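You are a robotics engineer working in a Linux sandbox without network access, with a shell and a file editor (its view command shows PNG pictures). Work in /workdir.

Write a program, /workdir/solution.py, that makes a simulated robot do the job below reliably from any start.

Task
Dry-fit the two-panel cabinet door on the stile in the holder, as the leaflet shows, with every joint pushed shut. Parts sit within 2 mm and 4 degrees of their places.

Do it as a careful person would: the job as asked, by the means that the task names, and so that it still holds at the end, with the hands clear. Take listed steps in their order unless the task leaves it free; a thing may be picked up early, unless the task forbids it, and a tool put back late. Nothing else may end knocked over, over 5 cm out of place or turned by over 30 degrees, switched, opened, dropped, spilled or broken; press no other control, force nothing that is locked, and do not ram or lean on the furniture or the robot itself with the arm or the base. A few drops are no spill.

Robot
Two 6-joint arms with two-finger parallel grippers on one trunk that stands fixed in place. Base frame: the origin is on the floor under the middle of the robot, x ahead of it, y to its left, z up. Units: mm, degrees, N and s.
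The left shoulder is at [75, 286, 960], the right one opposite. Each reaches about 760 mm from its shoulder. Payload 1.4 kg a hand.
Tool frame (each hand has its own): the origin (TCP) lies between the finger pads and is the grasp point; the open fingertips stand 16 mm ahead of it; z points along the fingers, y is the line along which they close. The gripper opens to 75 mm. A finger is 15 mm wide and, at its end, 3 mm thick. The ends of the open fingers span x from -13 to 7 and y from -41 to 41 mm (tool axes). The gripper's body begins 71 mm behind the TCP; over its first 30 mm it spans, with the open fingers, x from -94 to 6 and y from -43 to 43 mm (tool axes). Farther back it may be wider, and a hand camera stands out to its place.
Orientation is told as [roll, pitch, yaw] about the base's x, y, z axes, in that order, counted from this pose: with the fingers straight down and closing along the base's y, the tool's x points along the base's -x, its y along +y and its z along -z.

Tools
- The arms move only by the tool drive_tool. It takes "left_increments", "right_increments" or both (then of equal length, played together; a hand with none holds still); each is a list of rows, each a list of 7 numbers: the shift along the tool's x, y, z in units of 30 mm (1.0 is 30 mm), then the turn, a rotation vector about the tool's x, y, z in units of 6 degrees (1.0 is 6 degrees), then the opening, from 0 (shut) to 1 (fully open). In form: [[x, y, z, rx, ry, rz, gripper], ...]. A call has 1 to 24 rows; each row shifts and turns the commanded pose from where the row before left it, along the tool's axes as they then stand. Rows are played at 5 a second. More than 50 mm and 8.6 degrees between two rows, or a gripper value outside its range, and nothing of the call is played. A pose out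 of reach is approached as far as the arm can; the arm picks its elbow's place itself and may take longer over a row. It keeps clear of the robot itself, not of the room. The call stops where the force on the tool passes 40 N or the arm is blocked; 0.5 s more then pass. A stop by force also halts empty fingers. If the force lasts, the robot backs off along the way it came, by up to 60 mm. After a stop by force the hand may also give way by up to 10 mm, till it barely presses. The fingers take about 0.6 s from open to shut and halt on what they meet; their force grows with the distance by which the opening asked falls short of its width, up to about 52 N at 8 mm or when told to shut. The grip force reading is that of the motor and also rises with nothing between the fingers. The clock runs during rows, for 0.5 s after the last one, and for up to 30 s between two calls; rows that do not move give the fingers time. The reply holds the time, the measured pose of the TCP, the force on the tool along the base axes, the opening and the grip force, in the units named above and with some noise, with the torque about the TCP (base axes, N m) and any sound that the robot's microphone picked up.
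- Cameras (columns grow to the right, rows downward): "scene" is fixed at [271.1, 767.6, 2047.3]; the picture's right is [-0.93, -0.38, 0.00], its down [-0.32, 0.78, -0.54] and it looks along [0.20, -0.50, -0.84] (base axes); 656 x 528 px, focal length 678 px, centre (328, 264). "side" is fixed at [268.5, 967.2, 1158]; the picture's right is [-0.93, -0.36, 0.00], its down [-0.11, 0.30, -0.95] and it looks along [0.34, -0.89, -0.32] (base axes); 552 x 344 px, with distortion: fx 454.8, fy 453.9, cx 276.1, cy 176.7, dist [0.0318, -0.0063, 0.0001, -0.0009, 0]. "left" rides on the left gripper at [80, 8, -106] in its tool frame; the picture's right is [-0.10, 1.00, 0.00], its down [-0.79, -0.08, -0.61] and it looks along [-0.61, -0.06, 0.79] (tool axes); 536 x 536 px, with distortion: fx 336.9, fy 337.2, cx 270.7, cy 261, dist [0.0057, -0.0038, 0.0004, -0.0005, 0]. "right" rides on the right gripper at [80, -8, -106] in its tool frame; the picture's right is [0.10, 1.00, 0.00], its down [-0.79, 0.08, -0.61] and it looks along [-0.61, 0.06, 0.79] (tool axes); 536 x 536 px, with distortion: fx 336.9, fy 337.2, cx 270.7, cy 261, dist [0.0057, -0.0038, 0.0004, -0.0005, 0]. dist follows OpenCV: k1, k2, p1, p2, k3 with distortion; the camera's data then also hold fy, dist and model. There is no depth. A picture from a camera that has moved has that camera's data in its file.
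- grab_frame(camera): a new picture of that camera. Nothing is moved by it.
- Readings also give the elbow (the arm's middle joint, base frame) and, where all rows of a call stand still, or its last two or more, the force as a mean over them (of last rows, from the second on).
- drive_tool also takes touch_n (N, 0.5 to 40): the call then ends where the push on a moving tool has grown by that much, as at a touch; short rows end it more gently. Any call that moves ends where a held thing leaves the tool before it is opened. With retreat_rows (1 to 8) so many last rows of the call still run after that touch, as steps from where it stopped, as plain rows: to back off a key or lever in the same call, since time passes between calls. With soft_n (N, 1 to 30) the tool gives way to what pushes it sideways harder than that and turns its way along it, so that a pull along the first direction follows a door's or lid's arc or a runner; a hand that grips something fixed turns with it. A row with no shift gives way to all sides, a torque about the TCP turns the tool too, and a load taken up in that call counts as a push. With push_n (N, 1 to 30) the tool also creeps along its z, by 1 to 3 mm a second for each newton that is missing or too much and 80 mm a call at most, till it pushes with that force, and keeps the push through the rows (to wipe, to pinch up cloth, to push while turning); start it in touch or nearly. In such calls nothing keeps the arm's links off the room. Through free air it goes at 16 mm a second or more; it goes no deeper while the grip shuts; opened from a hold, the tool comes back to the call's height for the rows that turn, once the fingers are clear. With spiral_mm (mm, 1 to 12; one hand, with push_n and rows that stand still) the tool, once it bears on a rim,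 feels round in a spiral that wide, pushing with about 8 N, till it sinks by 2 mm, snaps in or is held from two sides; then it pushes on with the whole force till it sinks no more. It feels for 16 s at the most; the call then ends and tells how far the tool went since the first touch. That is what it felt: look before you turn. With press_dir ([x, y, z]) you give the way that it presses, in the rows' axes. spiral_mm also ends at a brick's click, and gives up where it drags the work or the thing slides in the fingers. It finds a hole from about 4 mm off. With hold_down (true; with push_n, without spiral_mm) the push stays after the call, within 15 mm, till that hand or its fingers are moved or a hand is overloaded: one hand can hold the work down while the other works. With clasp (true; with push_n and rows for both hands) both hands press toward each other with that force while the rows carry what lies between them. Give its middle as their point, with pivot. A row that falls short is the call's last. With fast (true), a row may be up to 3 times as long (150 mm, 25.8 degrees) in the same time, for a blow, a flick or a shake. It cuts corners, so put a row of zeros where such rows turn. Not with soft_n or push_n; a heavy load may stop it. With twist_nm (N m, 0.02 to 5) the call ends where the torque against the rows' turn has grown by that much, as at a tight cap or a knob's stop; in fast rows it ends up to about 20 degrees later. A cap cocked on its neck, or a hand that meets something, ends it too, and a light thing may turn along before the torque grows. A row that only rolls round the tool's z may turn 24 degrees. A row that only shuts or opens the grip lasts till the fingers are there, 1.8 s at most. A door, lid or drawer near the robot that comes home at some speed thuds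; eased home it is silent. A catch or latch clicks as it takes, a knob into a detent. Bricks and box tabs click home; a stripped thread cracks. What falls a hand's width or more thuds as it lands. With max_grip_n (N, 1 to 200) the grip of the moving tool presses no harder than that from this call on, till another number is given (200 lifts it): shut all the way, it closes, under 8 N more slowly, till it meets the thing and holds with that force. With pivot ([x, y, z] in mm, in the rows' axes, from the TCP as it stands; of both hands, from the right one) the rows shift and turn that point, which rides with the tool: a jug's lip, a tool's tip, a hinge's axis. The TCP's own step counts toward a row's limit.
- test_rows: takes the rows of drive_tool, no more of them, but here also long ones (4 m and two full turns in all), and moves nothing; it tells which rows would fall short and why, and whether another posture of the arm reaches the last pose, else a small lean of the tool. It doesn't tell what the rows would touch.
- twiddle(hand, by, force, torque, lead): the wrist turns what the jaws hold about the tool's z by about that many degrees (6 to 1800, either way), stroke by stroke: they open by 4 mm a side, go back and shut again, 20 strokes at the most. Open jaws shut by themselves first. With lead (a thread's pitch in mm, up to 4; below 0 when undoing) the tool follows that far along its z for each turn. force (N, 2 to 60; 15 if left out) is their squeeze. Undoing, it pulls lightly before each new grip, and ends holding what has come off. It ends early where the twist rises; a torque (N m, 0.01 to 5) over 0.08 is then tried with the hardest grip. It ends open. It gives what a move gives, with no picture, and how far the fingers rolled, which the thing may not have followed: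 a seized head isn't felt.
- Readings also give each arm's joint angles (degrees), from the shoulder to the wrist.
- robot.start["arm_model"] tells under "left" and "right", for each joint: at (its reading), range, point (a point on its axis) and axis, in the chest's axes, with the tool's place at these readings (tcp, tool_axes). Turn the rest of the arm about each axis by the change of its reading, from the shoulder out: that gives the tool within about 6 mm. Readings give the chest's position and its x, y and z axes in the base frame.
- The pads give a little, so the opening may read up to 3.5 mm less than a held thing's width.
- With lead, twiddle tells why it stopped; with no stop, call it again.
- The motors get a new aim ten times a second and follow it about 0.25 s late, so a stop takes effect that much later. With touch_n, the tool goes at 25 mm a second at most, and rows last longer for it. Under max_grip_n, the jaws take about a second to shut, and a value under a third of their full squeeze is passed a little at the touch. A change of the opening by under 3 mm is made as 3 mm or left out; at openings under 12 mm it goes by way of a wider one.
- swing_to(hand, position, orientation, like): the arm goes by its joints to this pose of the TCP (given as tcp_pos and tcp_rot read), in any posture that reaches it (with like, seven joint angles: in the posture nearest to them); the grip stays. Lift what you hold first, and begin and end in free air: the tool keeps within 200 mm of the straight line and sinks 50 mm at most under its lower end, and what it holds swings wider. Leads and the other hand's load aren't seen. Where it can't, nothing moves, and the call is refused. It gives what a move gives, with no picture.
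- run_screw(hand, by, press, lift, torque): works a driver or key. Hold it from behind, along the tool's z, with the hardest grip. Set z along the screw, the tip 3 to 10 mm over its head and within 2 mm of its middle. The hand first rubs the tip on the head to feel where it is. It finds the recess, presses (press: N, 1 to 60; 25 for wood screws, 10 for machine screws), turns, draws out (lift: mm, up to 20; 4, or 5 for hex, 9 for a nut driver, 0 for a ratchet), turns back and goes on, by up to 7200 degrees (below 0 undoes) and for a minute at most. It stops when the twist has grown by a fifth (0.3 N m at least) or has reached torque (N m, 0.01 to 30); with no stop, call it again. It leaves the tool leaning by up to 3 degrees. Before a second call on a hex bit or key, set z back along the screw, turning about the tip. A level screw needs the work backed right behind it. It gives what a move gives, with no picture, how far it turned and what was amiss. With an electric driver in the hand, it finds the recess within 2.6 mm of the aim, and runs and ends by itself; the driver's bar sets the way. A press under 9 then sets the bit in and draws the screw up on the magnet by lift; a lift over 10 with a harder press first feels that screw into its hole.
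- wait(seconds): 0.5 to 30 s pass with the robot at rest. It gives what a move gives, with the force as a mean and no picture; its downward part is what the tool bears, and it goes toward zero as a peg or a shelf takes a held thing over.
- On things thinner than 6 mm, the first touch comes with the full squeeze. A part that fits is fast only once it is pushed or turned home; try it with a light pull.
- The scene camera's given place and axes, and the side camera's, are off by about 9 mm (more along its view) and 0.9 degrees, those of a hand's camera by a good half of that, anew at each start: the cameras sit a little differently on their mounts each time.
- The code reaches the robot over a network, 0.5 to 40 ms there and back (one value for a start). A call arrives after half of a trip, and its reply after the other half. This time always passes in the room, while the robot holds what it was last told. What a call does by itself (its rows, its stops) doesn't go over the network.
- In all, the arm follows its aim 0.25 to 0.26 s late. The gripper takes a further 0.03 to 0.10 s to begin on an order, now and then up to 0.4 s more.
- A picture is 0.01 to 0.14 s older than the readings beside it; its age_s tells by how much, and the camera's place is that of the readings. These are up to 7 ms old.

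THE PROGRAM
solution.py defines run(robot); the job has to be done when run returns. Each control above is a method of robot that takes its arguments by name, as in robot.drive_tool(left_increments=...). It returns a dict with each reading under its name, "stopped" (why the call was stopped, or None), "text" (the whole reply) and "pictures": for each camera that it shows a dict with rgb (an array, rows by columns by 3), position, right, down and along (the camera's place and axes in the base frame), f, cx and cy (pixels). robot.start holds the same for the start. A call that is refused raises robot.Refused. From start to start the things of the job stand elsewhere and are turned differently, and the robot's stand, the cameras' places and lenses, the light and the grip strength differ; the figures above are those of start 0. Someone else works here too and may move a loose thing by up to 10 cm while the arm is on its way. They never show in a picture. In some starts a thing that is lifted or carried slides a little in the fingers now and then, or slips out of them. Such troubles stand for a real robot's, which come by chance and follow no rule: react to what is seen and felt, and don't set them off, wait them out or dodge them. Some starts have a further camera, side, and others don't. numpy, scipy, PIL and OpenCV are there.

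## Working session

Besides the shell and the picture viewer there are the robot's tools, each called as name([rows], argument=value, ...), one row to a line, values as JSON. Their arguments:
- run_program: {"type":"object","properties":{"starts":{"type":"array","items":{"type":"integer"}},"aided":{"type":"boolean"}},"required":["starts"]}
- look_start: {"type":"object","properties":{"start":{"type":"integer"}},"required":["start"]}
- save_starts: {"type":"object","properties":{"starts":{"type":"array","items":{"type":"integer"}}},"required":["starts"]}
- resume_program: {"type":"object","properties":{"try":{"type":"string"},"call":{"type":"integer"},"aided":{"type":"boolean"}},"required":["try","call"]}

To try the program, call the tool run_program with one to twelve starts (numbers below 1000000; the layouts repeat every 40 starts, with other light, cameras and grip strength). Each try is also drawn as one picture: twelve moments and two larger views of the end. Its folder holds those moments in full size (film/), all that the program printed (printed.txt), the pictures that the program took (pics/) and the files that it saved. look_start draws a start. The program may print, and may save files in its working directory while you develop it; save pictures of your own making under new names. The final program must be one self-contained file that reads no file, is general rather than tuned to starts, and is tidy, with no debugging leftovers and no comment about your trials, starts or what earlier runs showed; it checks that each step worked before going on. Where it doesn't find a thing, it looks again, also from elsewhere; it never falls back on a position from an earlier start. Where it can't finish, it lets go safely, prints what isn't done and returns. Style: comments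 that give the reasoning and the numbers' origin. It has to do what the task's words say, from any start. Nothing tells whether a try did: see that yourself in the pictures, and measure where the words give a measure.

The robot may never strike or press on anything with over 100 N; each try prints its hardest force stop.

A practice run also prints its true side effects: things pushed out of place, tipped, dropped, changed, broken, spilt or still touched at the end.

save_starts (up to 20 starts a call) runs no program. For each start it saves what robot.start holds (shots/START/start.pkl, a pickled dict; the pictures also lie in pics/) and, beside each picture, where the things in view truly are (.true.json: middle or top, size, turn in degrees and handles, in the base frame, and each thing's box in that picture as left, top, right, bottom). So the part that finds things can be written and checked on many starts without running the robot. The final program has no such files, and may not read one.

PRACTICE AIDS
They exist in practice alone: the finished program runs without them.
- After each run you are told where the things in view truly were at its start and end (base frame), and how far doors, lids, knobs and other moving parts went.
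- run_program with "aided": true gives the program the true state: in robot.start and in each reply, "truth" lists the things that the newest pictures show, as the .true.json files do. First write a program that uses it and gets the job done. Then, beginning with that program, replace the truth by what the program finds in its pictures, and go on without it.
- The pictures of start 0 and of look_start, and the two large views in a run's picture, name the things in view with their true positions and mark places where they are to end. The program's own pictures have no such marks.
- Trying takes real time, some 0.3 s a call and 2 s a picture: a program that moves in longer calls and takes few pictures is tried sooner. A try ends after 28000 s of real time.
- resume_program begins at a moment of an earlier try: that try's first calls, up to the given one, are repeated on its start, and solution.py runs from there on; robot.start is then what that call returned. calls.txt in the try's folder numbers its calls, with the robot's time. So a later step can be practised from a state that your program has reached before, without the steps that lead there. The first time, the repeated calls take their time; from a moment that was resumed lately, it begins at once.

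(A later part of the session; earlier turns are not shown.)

```bash
cd /workdir; wc -l src/*; cat src/j_fitting.py
```

```text
     8 src/0_header.txt
   100 src/a_geometry.py
   183 src/b_shapes.py
   248 src/c_vision.py
   159 src/d_hand.py
   301 src/e_arm.py
   207 src/f_parts.py
   391 src/g_cell.py
   238 src/h_plan.py
   364 src/i_skills.py
   563 src/j_fitting.py
   418 src/k_finding.py
   147 src/l_job.py
  3327 total


# ---------------------------------------------------------------------------
# Putting a part into its seat, and pushing it home
# ---------------------------------------------------------------------------

SHUT = 0.9                              # a joint with a smaller gap (mm) is taken as shut
NEARLY = 1.4                            # the last pushes on the upper stile shut such a gap below
FORCES = (18, 27, 35, 41)               # push fits take up to about 25 N; the robot stops at 40
FLANK = np.array([5.4, 0, 2])           # on the straight side of the shut fingers
# What the pictures cannot resolve is searched for, a little way along and across the door.
SEARCH = ((0, 0), (0, 0), (0, 1.5), (0, -1.5), (1.5, 0), (-1.5, 0))
FEELING = (0, 2.2, -2.2, 4.4, -4.4)     # a groove catches a panel's edge from 1.9 mm off
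DAB = 7.5                               # how far a panel is set in: its bevel takes 4 mm
LEDGE = 8.6                             # the depth of the stile's groove, on whose ends a panel may catch


class NoGroove(Setback):
    """A panel's corner has not found its groove."""


def look_at_joint(cell, freedom, least=0.42):
    """Both hand cameras look, so that neither has to judge a distance along its line of sight."""
    standing = cell.door and cell.door[0] not in freedom.members
    return cell.locate(cell.arms, [freedom] + (cell.rocking() if standing else []), 16, least)


def lower_edge(arm, way):
    """The two ends of the held part's lower edge, in the tool's frame."""
    half, up = way.seat.kind.shape.half, np.sign(way.seat.T[2, 2])
    return apply(inv(way.flip @ arm.grasp), [(s * half[0], 0, -half[2] * up) for s in (-1, 1)])


def line_up(cell, arm, way, offset):
    """Brings the part's lower edge to just above where it goes in."""
    seat = way.seat
    beyond = seat.kind.shape.half[1] * 0.65 if seat.wedge else 0
    for height in (7, 4, 4, 4, 4):
        views = look_at_joint(cell, cell.in_jaws(arm))
        if height == 7 and seat.kind.lopsided and groove_contrast(cell, views, arm.held) < -0.06:
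            arm.grasp = TWIST @ arm.grasp
            arm.carry()
            raise Setback(f"the {arm.held.name} has its groove on the other side")
        goal = shift(*offset) @ way.tool(arm.grasp, seat.entry + height, way.tilt, beyond)
        ends = lower_edge(arm, way)
        off = apply(arm.tool(), ends) - apply(goal, ends)
        say('line', height, off.ravel())
        if height == 4 and norm(off[:, :2]).max() < 1.0 and np.abs(off[:, 2]).max() < 3:
            return
        arm.settle(goal, 0.8, points=ends)


def entered(cell, arm, seat, depth, within=8):
    """Looks whether the held part is so deep in its seat at both ends; beside it, it is 13 mm off."""
    look_at_joint(cell, cell.in_jaws(arm))
    misses = seat.misses(arm.held.T)
    say('entered', misses.ravel(), arm.force, np.array([cell.lean(r) for r in seat.rails]))
    return misses[:, 2].max() < seat.entry - depth and np.abs(misses[:, :2]).max() < within


def swinging(heights, amplitude):
    """Steps down through the heights, to and fro along the door, and ends in the middle."""
    return shift(0, amplitude * (-1) ** np.arange(len(heights)) * (heights > heights[-1]), heights)


def plug_in(cell, arm, way, offset):
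    """Lowers a part onto its tapered tenons; tells whether it went past their tips."""
    seat, part = way.seat, arm.held
    goal = shift(*offset) @ way.tool(arm.grasp, seat.entry - 3, 0)
    arm.move(goal, speed=3)
    say('down', seat.misses(part.T).ravel(), arm.force)
    if seat.misses(part.T)[:, 2].max() > seat.entry - 3.5:
        if len(seat.joints) > 1:        # pressed harder it would only tilt, so it is rubbed on
            path = shift(np.sin(2 * np.arange(9))) @ swinging(np.linspace(2, 0, 9), np.linspace(2, 5.5, 9))
            arm.through(list(arm.solve(path @ goal)[0]), 4, force=-1.5 * Z)
            say('rubbed', seat.misses(part.T).ravel(), arm.force)
        else:
            arm.shove(4, 6, sway=sway(seat))
    return entered(cell, arm, seat, 2)


def feel_for_groove(arm, corner, dabs, free):
    """Dabs a corner of the held panel down at one place after the other, until it sinks in."""
    for above, below in dabs:
        arm.settle(above, 0.9, 3, [corner], free)
        say('above', (apply(arm.tool(), corner) - apply(above, corner)))
        for force in (0, 1.2):          # on its bevel it needs a little push
            arm.move(below, speed=3, force=-force * Z, point=corner)
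            sunk = DAB + (apply(below, corner) - apply(arm.tool(), corner))[2]
            say('dab', force, (apply(arm.tool(), corner) - apply(below, corner)), arm.force)
            if not 1.2 < sunk < 4.5:
                break
        if sunk > 3:
            return below
        arm.move(above, speed=4)
    raise NoGroove


def corners_in(cell, arm, way, offset):
    """Sets a panel's corners into their grooves one after the other, as each rail sways by itself."""
    ends, level = lower_edge(arm, way), shift(*offset) @ way.tool(arm.grasp, way.seat.entry, way.lean)
    choices = []
    for (first, second), cant in itertools.product((ends, ends[::-1]), (7, 4.5, 0)):
        low = apply(level, first)
        along = unit(apply(level, second) - low)
        canted = tipped(level, np.cross(along, Z), cant, low)
        cost = strain(arm, shift(z=[[4], [-DAB]]) @ canted, arm.width, cell.obstacles(arm.held))[0]
        choices.append((min(cost, 2) - cant / 7, first, second, low, along, canted))
    _, first, second, low, along, canted = min(choices, key=lambda choice: choice[0])
    say('cant', np.array([c[0] for c in choices]))
    # Each corner comes down a little inward, clear of the floor of its groove, and along the
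    # panel's lean, so that its face clears the groove's near wall.
    slope = min(way.lean / 24, 0.9) * np.array([0.5, 1.5])
    sunk = feel_for_groove(arm, first, [shift(*1.8 * along) @ shift(across + slope, 0, [4, -DAB]) @ canted
                                        for across in FEELING], True)
    motion = shift(*-2.8 * along) @ sunk @ inv(canted)
    feel_for_groove(arm, second, [
        tipped(motion @ np.array([canted, level]), np.cross(along, X),
               (across + slope - slope[1])[:, None] / 121 / DEG, apply(motion, low))
        for across in FEELING], False)


def sink_in(cell, arm, way):
    """Sets a panel deeper into its grooves' mouth, so that it cannot jump out when it is let go.

    It binds the sooner, the more it leans against the rails. So these are drawn along toward the
    robot, and it is righted as far as the arm reaches.
    """
    seat, drawn = way.seat, min(way.lean, 4.5)
    for lean in np.linspace(drawn, way.lean, 10):
        depth = min(4.5 + 0.9 / np.tan(max(lean - drawn, 1) * DEG), 14)     # bevel, and 0.9 mm of play
        goal = shift(-120 * drawn * DEG, 0, 14 - depth) @ way.tool(arm.grasp, seat.entry - 14, lean)
        if arm.solve(goal)[1] > 5:
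            break
    arm.move(goal, speed=2, force=-0.7 * Z)
    for rail in seat.rails:
        cell.set_lean(rail, drawn)
    if inside := entered(cell, arm, seat, 4 - way.lean / 15, 7):
        way.hold = seat.misses(arm.held.T)[:, 2].max()
    say('sunk in', lean, depth, way.hold, log6(inv(goal) @ arm.tool()))
    return inside


def slide_in(cell, arm, way, offset):
    """Lowers a panel past its bevel into both grooves, and then on as far as the hand can go."""
    seat = way.seat
    try:
        corners_in(cell, arm, way, offset)
    except (NoGroove, NoWay):
        return False
    if not entered(cell, arm, seat, 4 - way.lean / 15, 5):
        return False
    if way.hold > seat.entry - 14:
        return sink_in(cell, arm, way)
    for heights in np.split(np.linspace(seat.entry - 14, way.hold, 10), [2, 4]):
        arm.through([arm.solve(way.tool(arm.grasp, height, 0))[0] for height in heights], 8)
        say('slid', seat.misses(arm.held.T).ravel(), arm.force)
        height = seat.misses(arm.held.T)[:, 2].max()
        if height > heights[-1] + 8:    # the hand cants it; let go, it goes on by itself
            way.hold = min(height, seat.entry - 7.5)
            arm.move(way.tool(arm.grasp, way.hold, 0), speed=3)
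            return entered(cell, arm, seat, 4, 5)
    return True


def stand_up(cell, arm, way):
    """Rights a part that leans in the mouth of its seat, so that it slides home.

    For that the jaws open to a loose fork: it need not be in line with the part, so it gets farther.
    """
    part, upright = arm.held, shift(z=way.hold) @ way.tool(arm.grasp, 0, -1)
    angles, near_tip = np.arange(0, 41, 5), apply(upright, 16 * Z) - X * arm.gripped / 2
    forks = 5 + arm.gripped * np.cos(angles * DEG) + (part.kind.way_out(arm.grasp) - 10) * np.sin(angles * DEG)
    goals = (tipped(upright, unit(np.cross(upright[:3, 2], X)), angles[:, None], near_tip)
             @ shift(y=(forks - arm.gripped) / 2 * np.sign(upright[0, 1])))
    best = np.argmax(np.minimum(arm.solve(goals)[1], 10))
    arm.relax()
    arm.held, part.T = None, shift(z=way.hold) @ way.seat.upright @ way.flip
    arm.jaws(forks[best])
    arm.move(goals[best], speed=3)
    for rail in way.seat.rails:
        cell.set_lean(rail, 0)
    say('stood up', angles[best], forks[best], log6(inv(goals[best]) @ arm.tool()), arm.solve(goals[best])[1])


def release(cell, arm, way):
    """A panel drops out of the way by itself; from other parts the hand draws back.

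    The arm first stops bearing the weight, or a finger under the part would lever it up again.
    """
    part = arm.held
    if part.shape is PANEL and way.hold > way.seat.entry - 20:
        stand_up(cell, arm, way)
    else:
        arm.held = None
        arm.relax()
    if part.shape is PANEL:
        arm.jaws(50)
    else:
        draw_back(arm, part)


def wedge_in(cell, arm, way, offset):
    """Sets the tilted stile's foot into the holder, draws it against the blocks and rights it.

    The arm is too soft to press by overshooting, so it is told the forces: down, and to the side.
    """
    seat, ends = way.seat, lower_edge(arm, way)

    def go(stages, down, aside):
        path, _ = arm.solve(np.array([shift(*offset) @ way.tool(arm.grasp, seat.entry - depth, tilt, beyond)
                                      for depth, tilt, beyond in stages]))
        arm.through(list(path), 8, force=aside * way.toward - down * Z, point=ends.mean(0))
        say('wedge', np.array(stages[-1]), seat.misses(arm.held.T).ravel(), arm.force, arm.width)

    go([(2, way.tilt, 0.65 * seat.kind.shape.half[1])], 1, 0)
    go([(3, way.tilt, 0)], 2, 3)
    go([(4, tilt, 0) for tilt in np.linspace(way.tilt, way.lean, 4)], 1, 1.5)
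    depth = min(seat.entry - way.hold, 10)
    go([(7, way.lean, 0), (depth, way.lean, 0)], *(1.5, 1) if way.lean else (0, 0))
    if not entered(cell, arm, seat, 3, 5):
        return False
    # The end blocks are lower than those at the sides, and leave a millimetre of play.
    offset = offset * Y
    arm.settle(shift(*offset) @ way.tool(arm.grasp, seat.entry - depth, way.lean), 0.7, points=ends,
               free=False)
    if way.lean:                        # let go with both lower edges in, it rights itself
        return True
    go([(15, 0, 0), (21, 0, 0)], 0, 0)
    if not entered(cell, arm, seat, 16, 5):
        return False
    go([(seat.entry, 0, 0)], 0, 0)
    return True


def sway(seat):
    """How much a push may swing across the door: a fraction of a newton tips the rails."""
    return 0.25 if seat.rails else 1.0


def coaxing(seat, part):
    """The sideways force that frees a loose fit: toward its lower end, and against its tilt."""
    ends, up = seat.misses(part.T)[:, 2], part.T[:3, 2] * np.sign(part.T[2, 2])
    force = seat.T[:3, 0] * np.clip((ends[0] - ends[1]) / 2, -4, 4) - X * np.clip(40 * up[0], -3, 3)
    return 0 * Z if seat.joints or seat.rails else force


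def push_home(cell, arm, way):
    """Pushes a gripped part down to where it is to be let go, unless it slides in the jaws."""
    seat, part, grasp = way.seat, arm.held, arm.grasp
    for count, force in enumerate(seat.pushes):
        gap = seat.misses(part.T)[:, 2].max() - way.hold
        if gap < SHUT + count / 2 or norm(log6(inv(grasp) @ arm.grasp)[:3]) > 3.5:
            break
        arm.shove(min(gap, 14), force, aside=coaxing(seat, part), sway=sway(seat))
        say('push', force, seat.misses(part.T).ravel(), arm.force, 'give %.1f' % arm.give(arm.q))
        look_at_joint(cell, cell.in_jaws(arm, 3))
        say('   seen', seat.misses(part.T).ravel(), log6(inv(grasp) @ arm.grasp), np.array([cell.lean(r) for r in seat.rails]))
    # A rail can swivel on its tenon; it is left square, for the panels' sake. Others are left upright.
    if seat.rails and abs(cell.lean(seat.rails[0])) > 1.5:
        arm.move(seat.upright @ inv(seat.T) @ arm.tool(), speed=3)
    askew = log6(inv(seat.T @ way.flip) @ part.T)[5] * part.T[2, 2]
    if abs(askew) > 1.2 and part.name == "rail":
        arm.move(about(part.T[:3, 3], rz(-askew)) @ arm.tool(), speed=3)
        say('square', askew, log6(inv(seat.T @ way.flip) @ part.T))


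def in_seat(seat, part, mm):
    """A part in its seat can slide up and down, rock a little, and has some play."""
    half = seat.kind.shape.half
    foot = part.T @ shift(z=(10 - half[2]) * np.sign(part.T[2, 2]))
    rock = min(1.5, mm / half[0] / DEG)
    return Freedom([part], foot, [0.5, 0.3, mm, 1.0, rock, min(1.0, 0.3 / half[0] / DEG)])


def viewpoints(cell, part):
    """Moves one hand's camera after the other, for as long as a part is not seen well enough.

    A panel has to be seen face on: from aside, the edges of its bevel run together.
    """
    sheet = part.shape is PANEL
    if not sheet:
        yield None
    for arm in sorted(cell.arms, key=lambda arm: -arm.side * part.T[1, 3]):
        with contextlib.suppress(Setback):
            cell.watch(arm, apply(part.T, part.shape.vertices) + 3 * Z, across=[2 * Y, Z] * sheet,
                       fresh=[] if sheet else [arm.q])
            yield arm


def follow_down(cell, way, part):
    """Finds a loose-fitting part that was let go: it may have slid home, part way, or not at all."""
    seat, perched = way.seat, part.T
    for _ in viewpoints(cell, part):
        part.T, results = seat.T @ way.flip, []         # there it would hide the most of the door
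        views = [cell.view(arm) for arm in cell.arms]
        cell.look(cell.arms, cell.rocking() if cell.door else (), 24, views, widths=(1, 2, 4))
        for height in (None, *np.arange(0, seat.misses(perched)[:, 2].max() + 4, 8)):
            part.T = perched if height is None else seat.T @ shift(z=height) @ way.flip
            fit = Fit(views, [part], cell.bodies, [in_space(part, 3, 4) if height is None
                                                   else in_seat(seat, part, 3)], 12)
            results.append((fit.evidence([part]) * (0.9 if height is None else 1), part.T))
        evidence, part.T = max(results, key=lambda result: result[0])
        say('followed', np.array([e for e, _ in results]), seat.misses(part.T).ravel())
        if evidence > 0:
            return
        part.T = perched
    cell.lose(part)
    raise Setback(f"the {part.name} is gone from its seat")


def give_up_on(cell, seat, part):
    """A part that sticks, or is perched on its seat, has to come out again."""
    cell.door[:] = [other for other in cell.door if other is not part]
    part.jammed = max(seat.entry + 12 - seat.misses(part.T)[:, 2].min(), 12)
    raise Setback(f"the {seat.name} has not gone into its seat")


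def fit_part(cell, plan, part):
    arm, way, seat = plan.arm, plan.way, plan.way.seat
    half = seat.kind.shape.half
    mouth = seat.T[:3, 3] + Z * (seat.entry - half[2])
    cell.attend(arm, [way.tool(arm.grasp, seat.entry + 16, way.tilt), way.tool(arm.grasp, way.hold, way.lean)],
                mouth + corners((-half[0], 0, 3), (half[0], 0, 25)) @ cell.holder.T[:3, :3].T,
                part.shape is PANEL)
    insert = plug_in if seat.joints else wedge_in if seat.wedge else slide_in
    for along, across in SEARCH:
        offset = cell.holder.T[:3, :3] @ (along, across, 0)
        line_up(cell, arm, way, offset)
        above = arm.tool()
        if insert(cell, arm, way, offset):
            break
        arm.move(shift(z=above[2, 3] - arm.tool()[2, 3] + 3) @ arm.tool())
    else:
        raise Setback(f"the {part.name} does not go in")
    if not way.lean:
        with contextlib.suppress(Setback):
            push_home(cell, arm, way)
    release(cell, arm, way)
    part.examined = True
    if not seat.joints:
        follow_down(cell, way, part)
        if seat.flip(part) is None:
            give_up_on(cell, seat, part)
    cell.seat(seat, part, way.flip)


def lowest_tip(R):
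    """The point of the shut fingertips that bears when the hand is so turned.

    It is set a little short, as the tips' end holds better on a narrow top than their flank.
    """
    tip = corners((-4.5, -2.5, 16), (3.5, 2.5, 16))
    low = np.exp(-(R @ tip.T)[..., 2, :] / 0.5)
    return (low / low.sum(-1, keepdims=True)) @ tip


def press_pose(cell, arm, seat, point, force):
    """The cheapest way to set the shut fingers on a point, and the tool's point that bears."""
    part = seat.part
    heading, pitch, roll = grid(range(-90, 91, 15), [*range(0, 76, 6), 90], range(-90, 91, 30))
    level = pitch == 90
    R = rz(heading) @ ry(-pitch) @ DOWN @ rz((roll - heading) * ~level)
    bearing = np.where(level[:, None], FLANK, lowest_tip(R))
    T = pose(R, point - (R @ bearing[..., None])[..., 0])
    q, leeway = arm.solve(np.array([shift(z=14) @ T, shift(z=-8) @ T]))
    # Closing across the door, the tips would be narrow enough to sink into a mortise.
    i = np.flatnonzero((leeway.min(0) > 8) & (np.abs(R[:, 0, 1]) < 0.75))
    gap = body_gap(arm.balls(q[1, i], 0), ARM_RADII, cell.obstacles(*cell.door))
    door = body_gap(arm.balls(q[0, i], 0), ARM_RADII, cell.door) - 10
    give = arm.give(q[1, i])
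    # On a swaying, narrow edge only the level flank stays put, but it makes the arm very soft.
    skids = bool(seat.rails) * (part.shape.half[1] < 6 or force < 5) * 3 * np.abs(R[i, 0, 2])
    cost = np.full(len(T), np.inf)
    cost[i] = (np.where(level[i], 1.2, pitch[i] / 40 + skids) + np.abs(roll[i]) / 300 + give / 10
               + np.maximum(force - LONGEST_LEAD / give, 0) / 8
               + cramp(np.minimum(gap, 2 * door), leeway.min(0)[i]))
    best = cost.argmin()
    return cost[best], T[best], bearing[best]


def lowered(seat, part, x, by):
    """Where the part is if it has gone down at x; a long one then turns about its other end."""
    if len(seat.joints) < 2 or not x:
        return shift(z=-by) @ part.T
    return part.T @ about(-x * X, ry(by / (2 * x) / DEG * np.sign(part.T[2, 2])))


def press(cell, seat, x, forces):
    """Presses on a part's top at x along it, harder and harder, until that joint has gone down.

    A door that leans is first drawn upright, by the friction of a light touch.
    """
    part = seat.part

    def spot(T=None):
        return apply(upward(part.T if T is None else T), (x, 0, part.shape.half[2]))

    def gap():
        return np.interp(x, part.shape.half[0] * np.array([-1, 1]), seat.misses(part.T)[:, 2])

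    def look(mm):
        look_at_joint(cell, in_seat(seat, part, mm))
        part.T = seat.snap(part.T)

    def right_door():
        astray = (spot() - spot(seat.upright))[0]
        if seat.rails and abs(astray) > (4 if max(forces) > 1 else 1.5):
            arm.move(shift(-astray) @ arm.tool(), speed=3, force=-2 * Z, point=bearing)
            say('righted', astray)

    options = [(*press_pose(cell, arm, seat, spot(), np.median(forces)), arm) for arm in cell.arms]
    cost, T, bearing, arm = min(options, key=lambda option: option[0])
    if np.isinf(cost):
        raise NoWay("no hand reaches where the part has to be pressed")
    start, stroke = gap(), 7 if seat.joints else 30
    cell.shut(arm)
    cell.attend(arm, [shift(z=14) @ T, T], spot() + corners((0, -25, 2), (0, 25, 20)))
    for height in (6, 3):
        look(1.5)
        T[:3, 3] = spot() - T[:3, :3] @ bearing
        arm.settle(shift(z=height) @ T, points=[bearing])
    arm.move(shift(z=-2) @ T, speed=3)
    for force in forces:
        right_door()
        before = apply(arm.tool(), bearing)[2]
        arm.shove(np.clip(gap(), 0, stroke), force, bearing, coaxing(seat, part), sway(seat))
        sunk = max(before - apply(arm.tool(), bearing)[2], 0)
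        part.T = lowered(seat, part, x, np.clip(gap(), 0, sunk))
        look(1.5 + sunk / 2)
        astray = apply(arm.tool(), bearing) - spot()
        say('press', arm.name, x, force, 'give %.1f pitch %.0f sunk %.1f' % (arm.give(arm.q), angle_between(T[:3, 2], -Z), sunk), seat.misses(part.T).ravel(), astray, np.array([cell.lean(r) for r in seat.rails]))
        if gap() < max(SHUT, start - 7 if len(seat.joints) > 1 else 0) or norm(astray[:2]) > 7:
            break
    right_door()
    arm.retreat(shift(z=20) @ arm.tool())


def joggle(cell, seat):
    """Frees the upper stile where it has caught on a panel's corner or on a tenon's tip.

    Pressing would only wedge it. It is pinched lightly, lifted, and let down swinging along the door.
    """
    part = seat.part
    options = [(*pick_options(cell, arm, part, 8), arm) for arm in cell.arms]
    costs, approaches, arm = min(options, key=lambda option: option[0].min())
    if np.isinf(costs.min()):
        raise NoWay(f"no hand can pinch the {seat.name}")
    grasp, approach = part.kind.grasps[costs.argmin()], approaches[costs.argmin()]
    say('joggle', arm.name, '%.1f' % costs.min(), log6(grasp.T), vars(approach))

    def goal():
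        return approach.pose(arm, part.T, grasp)

    arm.jaws(approach.opening(grasp.width))
    cell.attend(arm, [goal() @ shift(z=-grasp.approach), goal()],
                apply(upward(part.T), corners((-50, -20, 2), (50, 20, 20)) + part.shape.half * Z), True)
    close_in(cell, arm, goal, grasp.approach, lambda mm: [in_seat(seat, part, 2), *cell.rocking()])
    path = swinging(np.linspace(14, 0, 14), 3) @ seat.T @ inv(part.T) @ arm.tool()
    arm.jaws(0, PINCHING)
    say('pinched', arm.width)
    arm.move(path[0], speed=3, force=part.kind.weight * Z)
    say('raised', log6(inv(path[0]) @ arm.tool()), true(cell, part.name))
    arm.through(list(arm.solve(path[1:])[0]), 3, force=part.kind.weight * Z / 2)
    say('let down', log6(inv(path[-1]) @ arm.tool()), true(cell, part.name))
    part.T = seat.T @ shift(z=3 * seat.T[2, 2])
    arm.relax()
    arm.jaws(approach.opening(grasp.width))
    arm.retreat(goal() @ shift(z=-grasp.approach))


def stroke_free(cell, seat, force):
    """Frees a panel that has caught on its groove's end: the fingertips drag its foot off that.

    They hold better on its face than the grooves do. Under them the door gives way by 4 mm.
    """
    ends = seat.misses(seat.part.T)[:, 2]
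    downhill = upward(seat.T)[:3, 0] * np.sign(ends[0] - ends[1])
    away = np.cross(Z, downhill) * -np.sign(downhill[1])
    heading, dip, roll = grid(range(-45, 46, 15), (15, 25, 35), range(-180, 180, 45))
    R = rz(heading) @ ry(dip - 90) @ DOWN @ rz(roll)
    T = pose(R, seat.T[:3, 3] - 35 * Z - 15 * downhill - 3 * away - R @ (16 * Z))
    poses = np.array([T @ shift(z=-40), shift(*-12 * away) @ T, shift(*30 * downhill - 12 * away) @ T])
    costs = np.array([strain(arm, poses, 0, cell.obstacles()) + np.abs(heading) / 60 for arm in cell.arms])
    if np.isinf(costs.min()):
        raise NoWay(f"no hand reaches the {seat.name}")
    index, best = np.unravel_index(costs.argmin(), costs.shape)
    arm, T = cell.arms[index], T[best]
    say('stroke free', arm.name, force, heading[best], dip[best], roll[best], costs.min())
    cell.park(arm.other)
    cell.shut(arm)
    cell.travel(arm, T @ shift(z=-40))
    cell.look([arm], cell.rocking())
    arm.move(T, speed=6)
    arm.move(shift(*4 * away) @ T, speed=3, force=force * away, point=TIPS)
    say('leaning', (arm.tool() - T)[:3, 3], arm.force, true(cell, 'panel'))
    arm.move(shift(*4 * away + 15 * downhill) @ T, speed=4, force=force * (away + 0.7 * downhill), point=TIPS)
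    say('stroked', (arm.tool() - T)[:3, 3], arm.force, true(cell, 'panel'))
    arm.relax()
    arm.retreat(arm.tool() @ shift(z=-40))


def likeliest_rest(cell, seat, arm):
    """Tries each way in which a panel can rest, lest one edge of its bevel be taken for the other."""
    part, view, results = seat.part, cell.view(arm), []
    ends = np.array(grid(*[(0, LEDGE / 2, LEDGE)] * 2)).T
    for a, b in [seat.misses(part.T)[:, 2], *ends[[0, 2, 4, 5, 6, 7]]]:
        freedoms = [*cell.rocking(), Freedom([view], view.T, arm.camera_doubt())]
        part.T = seat.T @ shift(z=(a + b) / 2) @ about(-PANEL.half * Z, ry((a - b) / 121 / DEG))
        fit = Fit([view], cell.fixed, cell.bodies, [in_seat(seat, part, 1), *freedoms], 14)
        evidence = fit.evidence(None)
        fit.place(0 * fit.x)
        results.append((evidence, part.T))
    say('rests', np.array([e for e, _ in results]))
    return max(results, key=lambda result: result[0])[1]


def inspect(cell, seat):
    """Measures how far a part stands proud of its seat."""
    part, seen = seat.part, False
    for arm in viewpoints(cell, part):
        with contextlib.suppress(Setback):
            if part.shape is PANEL:
                part.T = likeliest_rest(cell, seat, arm)
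            look_at_joint(cell, in_seat(seat, part, 1.2 if part.shape is PANEL else 2.5),
                          0.65 if part.shape is STILE else 0.5)
            say('seated', seat.name, seat.misses(part.T).ravel(), np.array([cell.lean(r) for r in seat.rails]), true(cell, 'panel') * (part.shape is PANEL))
            if seat.flip(part) is not None:
                gaps, part.T = seat.gaps(part.T), seat.snap(part.T)
                return gaps
            seen = True
    if seen:
        give_up_on(cell, seat, part)
    cell.lose(part)
    raise Setback(f"the {part.name} is not in its seat")


def drive_home(cell, seat):
    """Presses on a part until all its joints are shut, and leaves the door upright.

    Tells the widest gap that is left. A panel has 3 mm of room under the upper stile. That stile
    stands 150 mm above where the door leans from, so it may lean by about a degree only.
    """
    last, sheet = seat is cell.seats[-1], seat.kind is PANEL_KIND
    allowed = 2.5 if sheet else SHUT if last else NEARLY
    for count in range(12 if last else 8 if sheet else 3 if seat.wedge else 6):
        gaps = inspect(cell, seat)
        # Loose fits may catch on a groove's end, or on a tenon's tip 19.5 mm up.
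        if sheet and 4 < gaps.max() < LEDGE + 6 and count % 3 < 2:
            stroke_free(cell, seat, 2 + count / 2)
        elif last and 4 < gaps.max() < 24 and count % 4 < 3:
            joggle(cell, seat)
        elif gaps.max() > allowed and not seat.joints:
            press(cell, seat, 0, (3, 5, 8))
        elif gaps.max() > allowed:
            # Pressed at an end, a stile may just see-saw about a tight joint in its middle.
            joint = 1 if last and count % 2 == 0 and gaps[1] > 2 else gaps.argmax()
            press(cell, seat, seat.joints[joint], FORCES)
        elif seat.rails and abs(np.mean([*map(cell.lean, seat.rails)])) > (1.0 if last else ASKEW):
            press(cell, seat, 0, [1])
        else:
            return gaps.max()
    return inspect(cell, seat).max()
```

```bash
cd /workdir; cat src/k_finding.py
```

```text
# ---------------------------------------------------------------------------
# Finding things anywhere on the bench
# ---------------------------------------------------------------------------

BENCH = np.array([(-275, -640), (400, 640)])        # the bench top, measured from the holder
WORKTOP = np.array([(-275, -620), (270, 620)])      # that part of it where an arm can get at things
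REACHED = np.array([(-175, -250), (175, 250)])      # where a holder can be, measured from MIDDLE
SURE, LIKELY = 0.55, 0.38                           # true finds have a merit of 0.5 to 0.9
MOUNTING = np.array([9, 9, 15, 0.9, 0.9, 0.9])      # how far the scene camera is off its data
GROOVE_SHADE = 0.85                                 # grooves show darker than this, grain lighter
UNKNOWN = 0.35                                      # the share of any colour where nothing is seen


def ramp(value, low, high):
    return np.clip((value - low) / (high - low), 0, 1)


def materials(view, centre):
    """How much each pixel looks like each material. The grey bench sets the white balance."""
    rgb = cv2.GaussianBlur(view.rgb.astype(np.float32), (0, 0), 1.0) + 1
    spots = np.column_stack(grid(range(-200, 300, 10), range(-560, 561, 10), [TABLE])) + (*centre, 0)
    u, v = view.project(spots[view.shows(spots)]).astype(int).T
    samples = rgb[v, u][np.argsort(rgb[v, u].sum(1))]
    clipped = ramp(rgb.max(2), 225, 250)                # overexposed wood turns white
    rgb /= np.median(samples[len(samples) // 10:len(samples) * 6 // 10], axis=0)
    light, (r, g, b) = rgb.mean(2), np.moveaxis(rgb / rgb.sum(2, keepdims=True), 2, 0)
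    # Against the bench, r - b is 0.06 to 0.2 for wood and over 0.26 for the stained panels.
    orange, red = ramp(r - b, 0.21, 0.27), ramp(r - g, 0.32, 0.4)
    wood = ramp(r - b + 0.05 * clipped, 0.035, 0.075) * (1 - orange)
    return {"wood": wood * ramp(light, 1.1, 1.9),
            "beech": ramp(r - b + 0.05 * clipped, 0.06, 0.1) * ramp(light, 1.3, 2.0),
            "brown": wood * (1 - ramp(light, 1.9, 2.4)), "orange": orange * (1 - red),
            "white": (1 - ramp(r - b, 0.1, 0.16)) * ramp(light, 1.6, 2.4)}


def sample(view, image, points):
    """The image's values where the points are seen (... x n x 3)."""
    uv = view.project(points.astype(np.float32)).astype(np.float32).reshape(-1, points.shape[-2], 2)
    values = [cv2.remap(image, uv[at:at + 30000], None, cv2.INTER_NEAREST, borderValue=UNKNOWN)
              for at in range(0, len(uv), 30000)]
    return np.concatenate(values).reshape(points.shape[:-1])


def carried(group, motion):
    """Copies of a group of bodies, moved; the first carries the others."""
    copies = [copy.copy(body) for body in group]
    for body in copies:
        body.T, body.carrier = motion @ body.T, None if body is copies[0] else copies[0]
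    return copies


def surface(body):
    """Points spread over a body's top, or over its face if it is a sheet."""
    points = np.column_stack(grid(*[np.linspace(-0.75, 0.75, 3 + int(h / 60)) * h
                                    for h in body.shape.half])) + body.shape.middle
    if body.shape is LEAFLET:
        points[:, 1] = 0.57 * points[:, 2] - 96
    points = apply(body.T, points)
    if body.shape is not LEAFLET and body.carrier is None:
        points[:, 2] = apply(body.T, body.shape.hulls[0])[:, 2].max()
    elif body.carrier:
        points = points[points[:, 2] > points[:, 2].mean() + 1]
    return np.unique(points.round(), axis=0)


class Search:
    """Looks through one picture. What known bodies cover counts neither for nor against a find."""

    def __init__(self, cell, view):
        self.cell, self.view = cell, view
        self.colours = materials(view, cell.centre)

    def uncovered(self, but=()):
        covered = np.zeros(self.view.rgb.shape[:2], np.uint8)
        for body in self.cell.bodies + self.view.screens:
            for hull in body.shape.hulls if body not in but else ():
                points = apply(body.T, hull)
                if (apply(inv(self.view.T), points)[:, 2] > 5).all():
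                    cv2.fillConvexPoly(covered, cv2.convexHull(
                        self.view.project(points).round().astype(np.int32)), 1)
        return {name: np.where(covered, UNKNOWN, image) for name, image in self.colours.items()}

    def filling(self, colours, group, places):
        """How well the bodies' own colours fill them, with the group shifted to each place."""
        return np.mean([sample(self.view, colours[body.shape.colour], surface(body) + places[:, None])
                        .mean(1) for body in group], 0)

    def guesses(self, colours, group, count):
        """The likeliest places for a group: its colours lie inside its outline, and not outside."""
        view, found, kept = copy.copy(self.view), [], []
        view.screens, size = [], norm(group[0].shape.half[:2] if group[0].shape is LEAFLET
                                      else group[0].shape.half)
        step = np.clip(size / 12, 3, 12)
        area = self.cell.centre + {HOLDER: REACHED, LEAFLET: BENCH}.get(group[0].shape, WORKTOP)
        places = np.column_stack(grid(*(np.arange(*ends, step) for ends in area.T), [0]))
        middle = sample(view, cv2.dilate(colours[group[-1].shape.colour], np.ones((9, 9))),
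                        (places + group[0].T[:3, 3] + Z * group[0].shape.middle[2])[:, None])
        places = places[(middle[:, 0] >= UNKNOWN) | (len(group) > 1)]
        eye, sight = view.T[:3, 3], view.T[:3, 2]
        ahead = (eye + sight * (TABLE - eye[2]) / min(sight[2], -0.3)) * (1, 1, 0)
        lopsided = norm(sum(body.T[:2, 3] for body in group)) > 12      # a tray that is partly empty
        for yaw in np.arange(-180, 180 * lopsided, min(step / size / DEG, 15)) if len(places) else ():
            turned = carried(group, pose(rz(yaw)))
            filled = self.filling(colours, turned, places)
            index = np.argsort(-filled)[:1500]
            near, score = places[index], filled[index] / 2
            probe = carried(turned, shift(*ahead))
            for body in probe:
                edges = Edges(view, body, probe)
                index = np.flatnonzero(edges.outline)
                index = index[::len(index) // 36 + 1]
                for sign in (1, -1) if len(index) else ():
                    points = edges.P[index] - ahead - sign * 0.75 * step * unit(edges.rate[index])
                    score += sign / len(probe) * sample(view, colours[body.shape.colour],
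                                                        points + near[:, None]).mean(1)
            found += [(score[i], *near[i, :2], yaw) for i in np.argsort(-score)[:60]]
        for _, x, y, yaw in sorted(found, reverse=True):
            if len(kept) < count and all(np.hypot(x - a, y - b) + abs(np.sin((yaw - c) * DEG)) * size
                                         > 2 * step for a, b, c in kept):
                kept.append((x, y, yaw))
                yield carried(group, pose(rz(yaw), (x, y, 0)))

    def likeness(self, colours, group):
        """Near 1 if a group's colours fill it and, for a loose part, do not go on past its ends."""
        lead, spill = group[0], 0
        if isinstance(lead, Part):
            line = np.outer((8, 14, 20, 26) + lead.shape.half.max(), EYE[lead.shape.half.argmax()])
            spill = sample(self.view, colours[lead.shape.colour], apply(lead.T, [line, -line])).mean(1)
        return np.sqrt(self.filling(colours, group, 0 * EYE)[0]) * (1 - ramp(np.max(spill), 0.6, 1) / 3)

    def merit(self, group, colours, mm=6):
        """Fits a group to the picture; near 1 if all its edges and its colours are there."""
        lead = group[0]
        # Until the holder is found, the camera's own error goes into the bench's height and tilt.
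        level = [mm / 6, 0.3, 0.3] if self.cell.holder else [12, 1.5, 1.5]
        freedom = Freedom(group, pose(EYE, lead.T[:3, 3]),
                          [mm, mm, *level, min(mm, 9) / norm(lead.shape.half) / DEG])
        scene = list(dict.fromkeys(self.cell.bodies + group))
        share, length = Fit([self.view], group, scene, [freedom], mm).support()
        return share * length / (length + 2) * self.likeness(colours, group)

    def gone(self, group):
        """Whether a group should show in the picture, and does not."""
        points, eye = surface(group[0]), self.view.T[:3, 3]
        others = [body for body in self.cell.bodies if body not in group] + self.view.screens
        if (self.view.shows(points) & (first_hit(eye, points, others) > 1)).mean() < 0.6:
            return False
        before = [body.T for body in group]
        merit = self.merit(group, self.uncovered(group), 5 if group[0].examined else 12)
        moved = norm(before[0][:3, 3] - group[0].T[:3, 3])
        if merit < 0.5 or moved > 4: say('still', group[0].name, '%.2f' % merit, moved.round())
        if group[0].examined and moved < 8:     # what the hands' cameras told is more exact
            for body, T in zip(group, before):
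                body.T = T
        else:
            group[0].examined = False
        return merit < 0.75 * LIKELY

    def best(self, group):
        """The merit of the group's likeliest place, in any of its stances, and a copy of it there."""
        colours, cell = self.uncovered(), self.cell
        lead = group[0]
        rivals = [(self.merit(guess, colours, max(6, norm(lead.shape.half) / 12)), guess)
                  for stance in stances(group)
                  for guess in self.guesses(colours, stance, 4 if cell.holder else 12)]
        rivals = [(merit, guess) for merit, guess in rivals if not overlaps(core(guess[0]), cell.bodies) and (
            not isinstance(lead, Part) or abs(at_rest(cell, guess[0]) - guess[0].T)[2, 3] < 7)]
        # A part may also be in the seat that is next to be filled, or have dropped back into its tray.
        places = [(seat.T, None) for seat in cell.open_seats()[:1] if seat.kind.shape is lead.shape]
        if isinstance(lead, Part) and lead.home and lead.home[0] in cell.bodies:
            places.append((lead.home[0].T @ lead.home[1], lead.home[0]))
        for T, tray in places:
            guess = [Body(lead.name, lead.shape, T, tray)]
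            if not overlaps(core(guess[0]), [body for body in cell.bodies if body.shape is lead.shape]):
                rivals.append((self.merit(guess, self.uncovered([tray, cell.holder]), 1.5), guess))
        # A find that a close look has not borne out is trusted less the next time.
        rivals = [(merit - 0.12 * sum(name == lead.name and norm(place - guess[0].T[:3, 3]) < 30
                                      for name, place in cell.mirages), guess) for merit, guess in rivals]
        merit, found = max(rivals, key=lambda rival: rival[0], default=(0, None))
        say('find', group[0].name, '%.2f' % merit, found and log6(found[0].T))
        return merit, found


def find(cell, group, pictures, allowance=0.0):
    """Goes through the pictures until one shows the group for sure; else the best find must do.

    Returns the view in which it was found, or None.
    """
    best, found, view = LIKELY - allowance, [], None
    for search in pictures:
        merit, guess = search.best(group)
        if merit > best:
            best, found, view = merit, guess, search.view
        if best > SURE - allowance:
            break
    if found:
        for body, twin in zip(group, found):
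            body.T = twin.T
        group[0].carrier = found[0].carrier
        cell.bodies += group
        cell.missing[:] = [other for other in cell.missing if other[0] is not group[0]]
    return view


def stances(group):
    """The ways in which a group can rest, each placed at the origin.

    A stile may also be on the holder's plate, or have toppled onto its blocks.
    """
    lead = group[0]
    if not isinstance(lead, Part):
        return [carried(group, shift(z=lead.T[2, 3]) @ inv(lead.T))]
    ways = [(rx(90), 0), (EYE, 0)] + {STILE: [(rx(90), PLATE), (EYE, PLATE), (rx(90), PLATE + BLOCKS)],
                                      PANEL: []}.get(lead.shape, [(ry(90), 0)])
    return [[Body(lead.name, lead.shape, pose(R, Z * (TABLE + up + np.abs(R[2]) @ lead.shape.half)))]
            for R, up in ways]


def core(body):
    axis = body.shape.half.argmax()
    return apply(body.T, body.shape.middle
                 + np.outer(np.linspace(-0.8, 0.8, 20), EYE[axis] * body.shape.half))


def at_rest(cell, body):
    """The body's pose when it is set down on the bench, or on the holder if it is over that."""
    along, across, _ = np.abs(apply(inv(cell.holder.T), core(body))).T
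    height = TABLE + PLATE * ((along < HOLDER.half[0]) & (across < HOLDER.half[1])).any()
    if abs(body.T[2, 1]) > 0.7 and ((np.abs(along - 110) < 30) & (across < 34)).any():
        height += BLOCKS                # lying flat, it does not fit between them
    return shift(z=height + np.abs(body.T[2, :3]) @ body.shape.half - body.T[2, 3]) @ body.T


def scene_view(cell):
    """A picture from the scene camera, which is first set right against what is well known."""
    for arm in cell.arms:
        cell.park(arm)
    view = cell.picture("scene")
    known = [body for body in cell.bodies if (body.carrier or body).examined]
    share = 1.0 if cell.scene is None else 0.5
    view.T = view.T if cell.scene is None else cell.scene
    if known:
        fit = Fit([view], known, cell.bodies, [Freedom([view], view.T, share * MOUNTING)], 25 * share)
        if fit.support()[0] < 0.4:
            fit.place(0 * fit.x)
        cell.scene = view.T
    return view


def searches(cell):
    """One picture after the other: the hands' cameras look where the scene camera is not enough."""
    yield Search(cell, scene_view(cell))
    for x, y in ((110, 0), (-90, 0), (-90, 300), (200, 300), (-90, -330), (150, -330)):
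        arm = cell.right if y < 0 else cell.left
        with contextlib.suppress(Setback):
            cell.park(arm.other)
            calibrate(cell, arm)
            points = (*cell.centre, TABLE) + corners((x - 90, y - 130, 0), (x + 90, y + 130, 0))
            cell.watch(arm, points, dips=(40, 52, 64), ranges=(340, 420, 500))
            views = [cell.view(arm)]
            if cell.holder:
                cell.look([arm], views=views)
            yield Search(cell, views[0])


def survey(cell):
    """Checks that everything is still where it was, searches for what is not, and examines that."""
    def needed(group):
        return group[-1].shape not in (BLOCK, STAND) or group[0] in cell.displaced

    def size(body):
        return norm(body.shape.half)

    for _ in range(3):
        pictures, = itertools.tee(searches(cell), 1)    # each copy of this begins at the first one
        first = next(copy.copy(pictures))
        for body in cell.leaders():
            if not (body.jammed and body.examined) and first.gone(cell.group(body)):
                cell.lose(body)
        # Big things come first, as a small one may look like a piece of a big one.
        for group in sorted(cell.missing, key=lambda group: -size(group[0])):
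            find(cell, group, copy.copy(pictures) if needed(group) else [first])
        for arm in cell.arms:
            calibrate(cell, arm)
        for body in sorted(cell.leaders(), key=lambda body: body.T[1, 3]):
            if not body.examined and body.shape is not LEAFLET:
                examine(cell, body)
        lacking = [group[0] for group in cell.missing if needed(group)]
        if not lacking:
            return
    for body in cell.leaders():
        if isinstance(body, Part) and size(body) < max(map(size, lacking)):
            cell.lose(body)
    del cell.mirages[::2]
    raise Setback("not found: " + ", ".join(body.name for body in lacking))


def find_holder(cell):
    """All else is measured from the holder, so an error in its place does no harm."""
    cell.holder, cell.scene, cell.bodies = None, None, []
    holder = Body("holder", HOLDER, shift(z=TABLE + 34.5))
    view = find(cell, [holder], searches(cell), 0.05)
    if not view:
        raise Setback("the holder is not found")
    # It stands level on the bench; that it seems not to is the camera's error.
    level = pose(rz(log6(holder.T)[5]), (*holder.T[:2, 3], TABLE + 34.5))
    view.T, holder.T = level @ inv(holder.T) @ view.T, level
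    Fit([view], [holder], [holder], [on_bench(holder, 30, 3), Freedom([view], view.T, MOUNTING)], 6)
    cell.holder, cell.seats, holder.examined = holder, seats(holder), True
    cell.mirages.append((holder.name, holder.T[:3, 3]))


def calibrate(cell, arm):
    """Learns where the arm's camera and fingers truly are, from five views of the holder."""
    postures = []
    if not arm.mounted:
        cell.park(arm.other)
        cell.find_fingers(arm)
    while cell.holder and len(arm.sightings) < 5:
        cell.park(arm.other)
        if len(postures) == 10:
            raise Setback(f"the {arm.name} camera does not find the holder")
        cell.watch(arm, apply(cell.holder.T, np.outer((-150, -50, 50, 150), X)), fresh=postures,
                   ranges=(190, 260, 340, 420))
        postures.append(arm.q)
        cell.look([arm], [], 30 if arm.sightings else 70)


def groove_contrast(cell, views, part):
    """Above zero if a part's only groove is on the face where it is thought to be, else below.

    A face's middle is compared with its rims, which works in the shade too, where edges fade.
    """
    half, total = part.shape.half, 0
    along, out = (X, Z) if part.shape is STILE else (Z, X)
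    for view, side in itertools.product(views, (1, -1)):
        line = np.outer(np.linspace(-0.85, 0.85, 40), along * half) + side * out * half
        strips = apply(part.T, line + np.outer((-6.8, 6.8, -2, 0, 2), Y)[:, None])
        eye, (a, b) = view.T[:3, 3], view.project(strips[:2])
        seen = np.abs((unit(np.gradient(a, axis=0)) * (b - a)[:, ::-1]) @ (1, -1)) > 7     # pixels wide
        for strip, body in itertools.product(strips[:2], cell.bodies + view.screens):
            # What has been seen only from afar may hide more than it is thought to.
            doubt = 2 if body in view.screens or (body.carrier or body).examined else 8
            seen &= view.shows(strip) & (first_hit(eye, strip, [body], -0.2 if body is part else doubt) > 1)
        if seen.sum() > 10:
            light = np.median(sample(view, view.channels[..., 0], strips[:, seen]), 1)
            total += side * (GROOVE_SHADE - light[2:].min() / light[:2].mean()) * (light.max() > 40)
            say('groove', part.name, side, seen.sum(), light, '%.2f' % (light[2:].min() / light[:2].mean()))
    return total


def rivals(cell, part):
    """All the ways in which a part that was seen from afar may truly lie, with their freedoms."""
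    axis = part.shape.half.argmax()
    kinds = (NARROW_KIND, WIDE_KIND) if part.name == "rail" else (part.kind,)
    start = part.T
    for kind, roll in itertools.product(kinds, range(0, 360, 30)):
        rolled = start @ pose(turn(axis, roll))
        if roll < 180 or kind in (STILE_KIND, NARROW_KIND):
            part.kind, part.T = kind, rolled
            if roll % 90 == 0:
                part.T = at_rest(cell, part)
                yield cell.resting(part, 5), 1.0
            # It may also be propped up on something, which is less likely.
            part.T = rolled
            yield Freedom([part], rolled, [5, 5, 5, *(3 + 6 * EYE[axis])]), 0.93


def examine(cell, body):
    """A close look from the side shows just how a thing lies, and which face has the grooves."""
    group, postures, single = cell.group(body), [], isinstance(body, Part)
    found, grooved = body.T[:3, 3], 0 * Z       # the way that the groove faces, summed over the views
    arms = sorted(cell.arms, key=lambda arm: -arm.side * (body.T[1, 3] - cell.holder.T[1, 3]))
    # Seen from above, a groove's lit wall looks like the wood beside it.
    low = (24, 32) if single else (40, 52)
    for arm, dips in ((arms[0], low), (arms[0], (36, 48)), (arms[1], low), (arms[0], (44, 60))):
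        cell.park(arm.other)
        try:
            cell.watch(arm, np.vstack([apply(b.T, b.shape.vertices) for b in group]), fresh=postures,
                       across=[body.T[:3, body.shape.half.argmax()] * single], dips=dips,
                       ranges=(220, 280, 350, 420))
        except Setback:
            continue
        postures.append(arm.q)
        views = [cell.view(arm)]
        cell.look([arm], views=views)
        fit = Fit(views, group, cell.bodies, cell.loose(body, 12), 45)
        (share, length), clear = fit.support(), True
        if single:
            results = []
            for freedom, likelihood in rivals(cell, body):
                trial = Fit(views, group, cell.bodies, [freedom], 14)
                results.append((trial.evidence(group) * likelihood, trial.support(), body.kind, body.T))
            evidence, (share, length), body.kind, body.T = max(results, key=lambda result: result[0])
            margin = min(evidence - e for e, _, kind, T in results
                         if kind is not body.kind or abs(T[:3, 1] @ body.T[:3, 1]) < 0.77)
            clear = margin > 0.02 * evidence + 1
            if body.kind.lopsided:
                out = body.T[:3, 2 if body.shape is STILE else 0]
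                grooved = grooved + groove_contrast(cell, views, body) * out
                body.T = body.T if grooved @ out >= 0 else body.T @ TWIST
                clear &= abs(grooved @ out) > 0.06 or dips[0] > 40
            say('   ', 'ev %.0f margin %.1f' % (evidence, margin), body.shape.half)
        search = Search(cell, views[0])
        likeness = search.likeness(search.uncovered(group), group)
        say('examine', body.name, arm.name, 'share %.2f/%d like %.2f' % (share, length, likeness), log6(body.T)); show(views, group, cell.bodies)
        # The dark trays' edges are faint; in front of a known body the colours tell little.
        if (share * likeness < (0.6 if single and share < 0.88 else 0.35 if single else 0.4)
                or length < norm(body.shape.half) / 2
                or overlaps(core(body), [other for other in cell.bodies if other not in group])):
            fit.place(0 * fit.x)
        elif clear:
            body.examined = True
            return
    cell.mirages.append((body.name, found))
    cell.lose(body)
```

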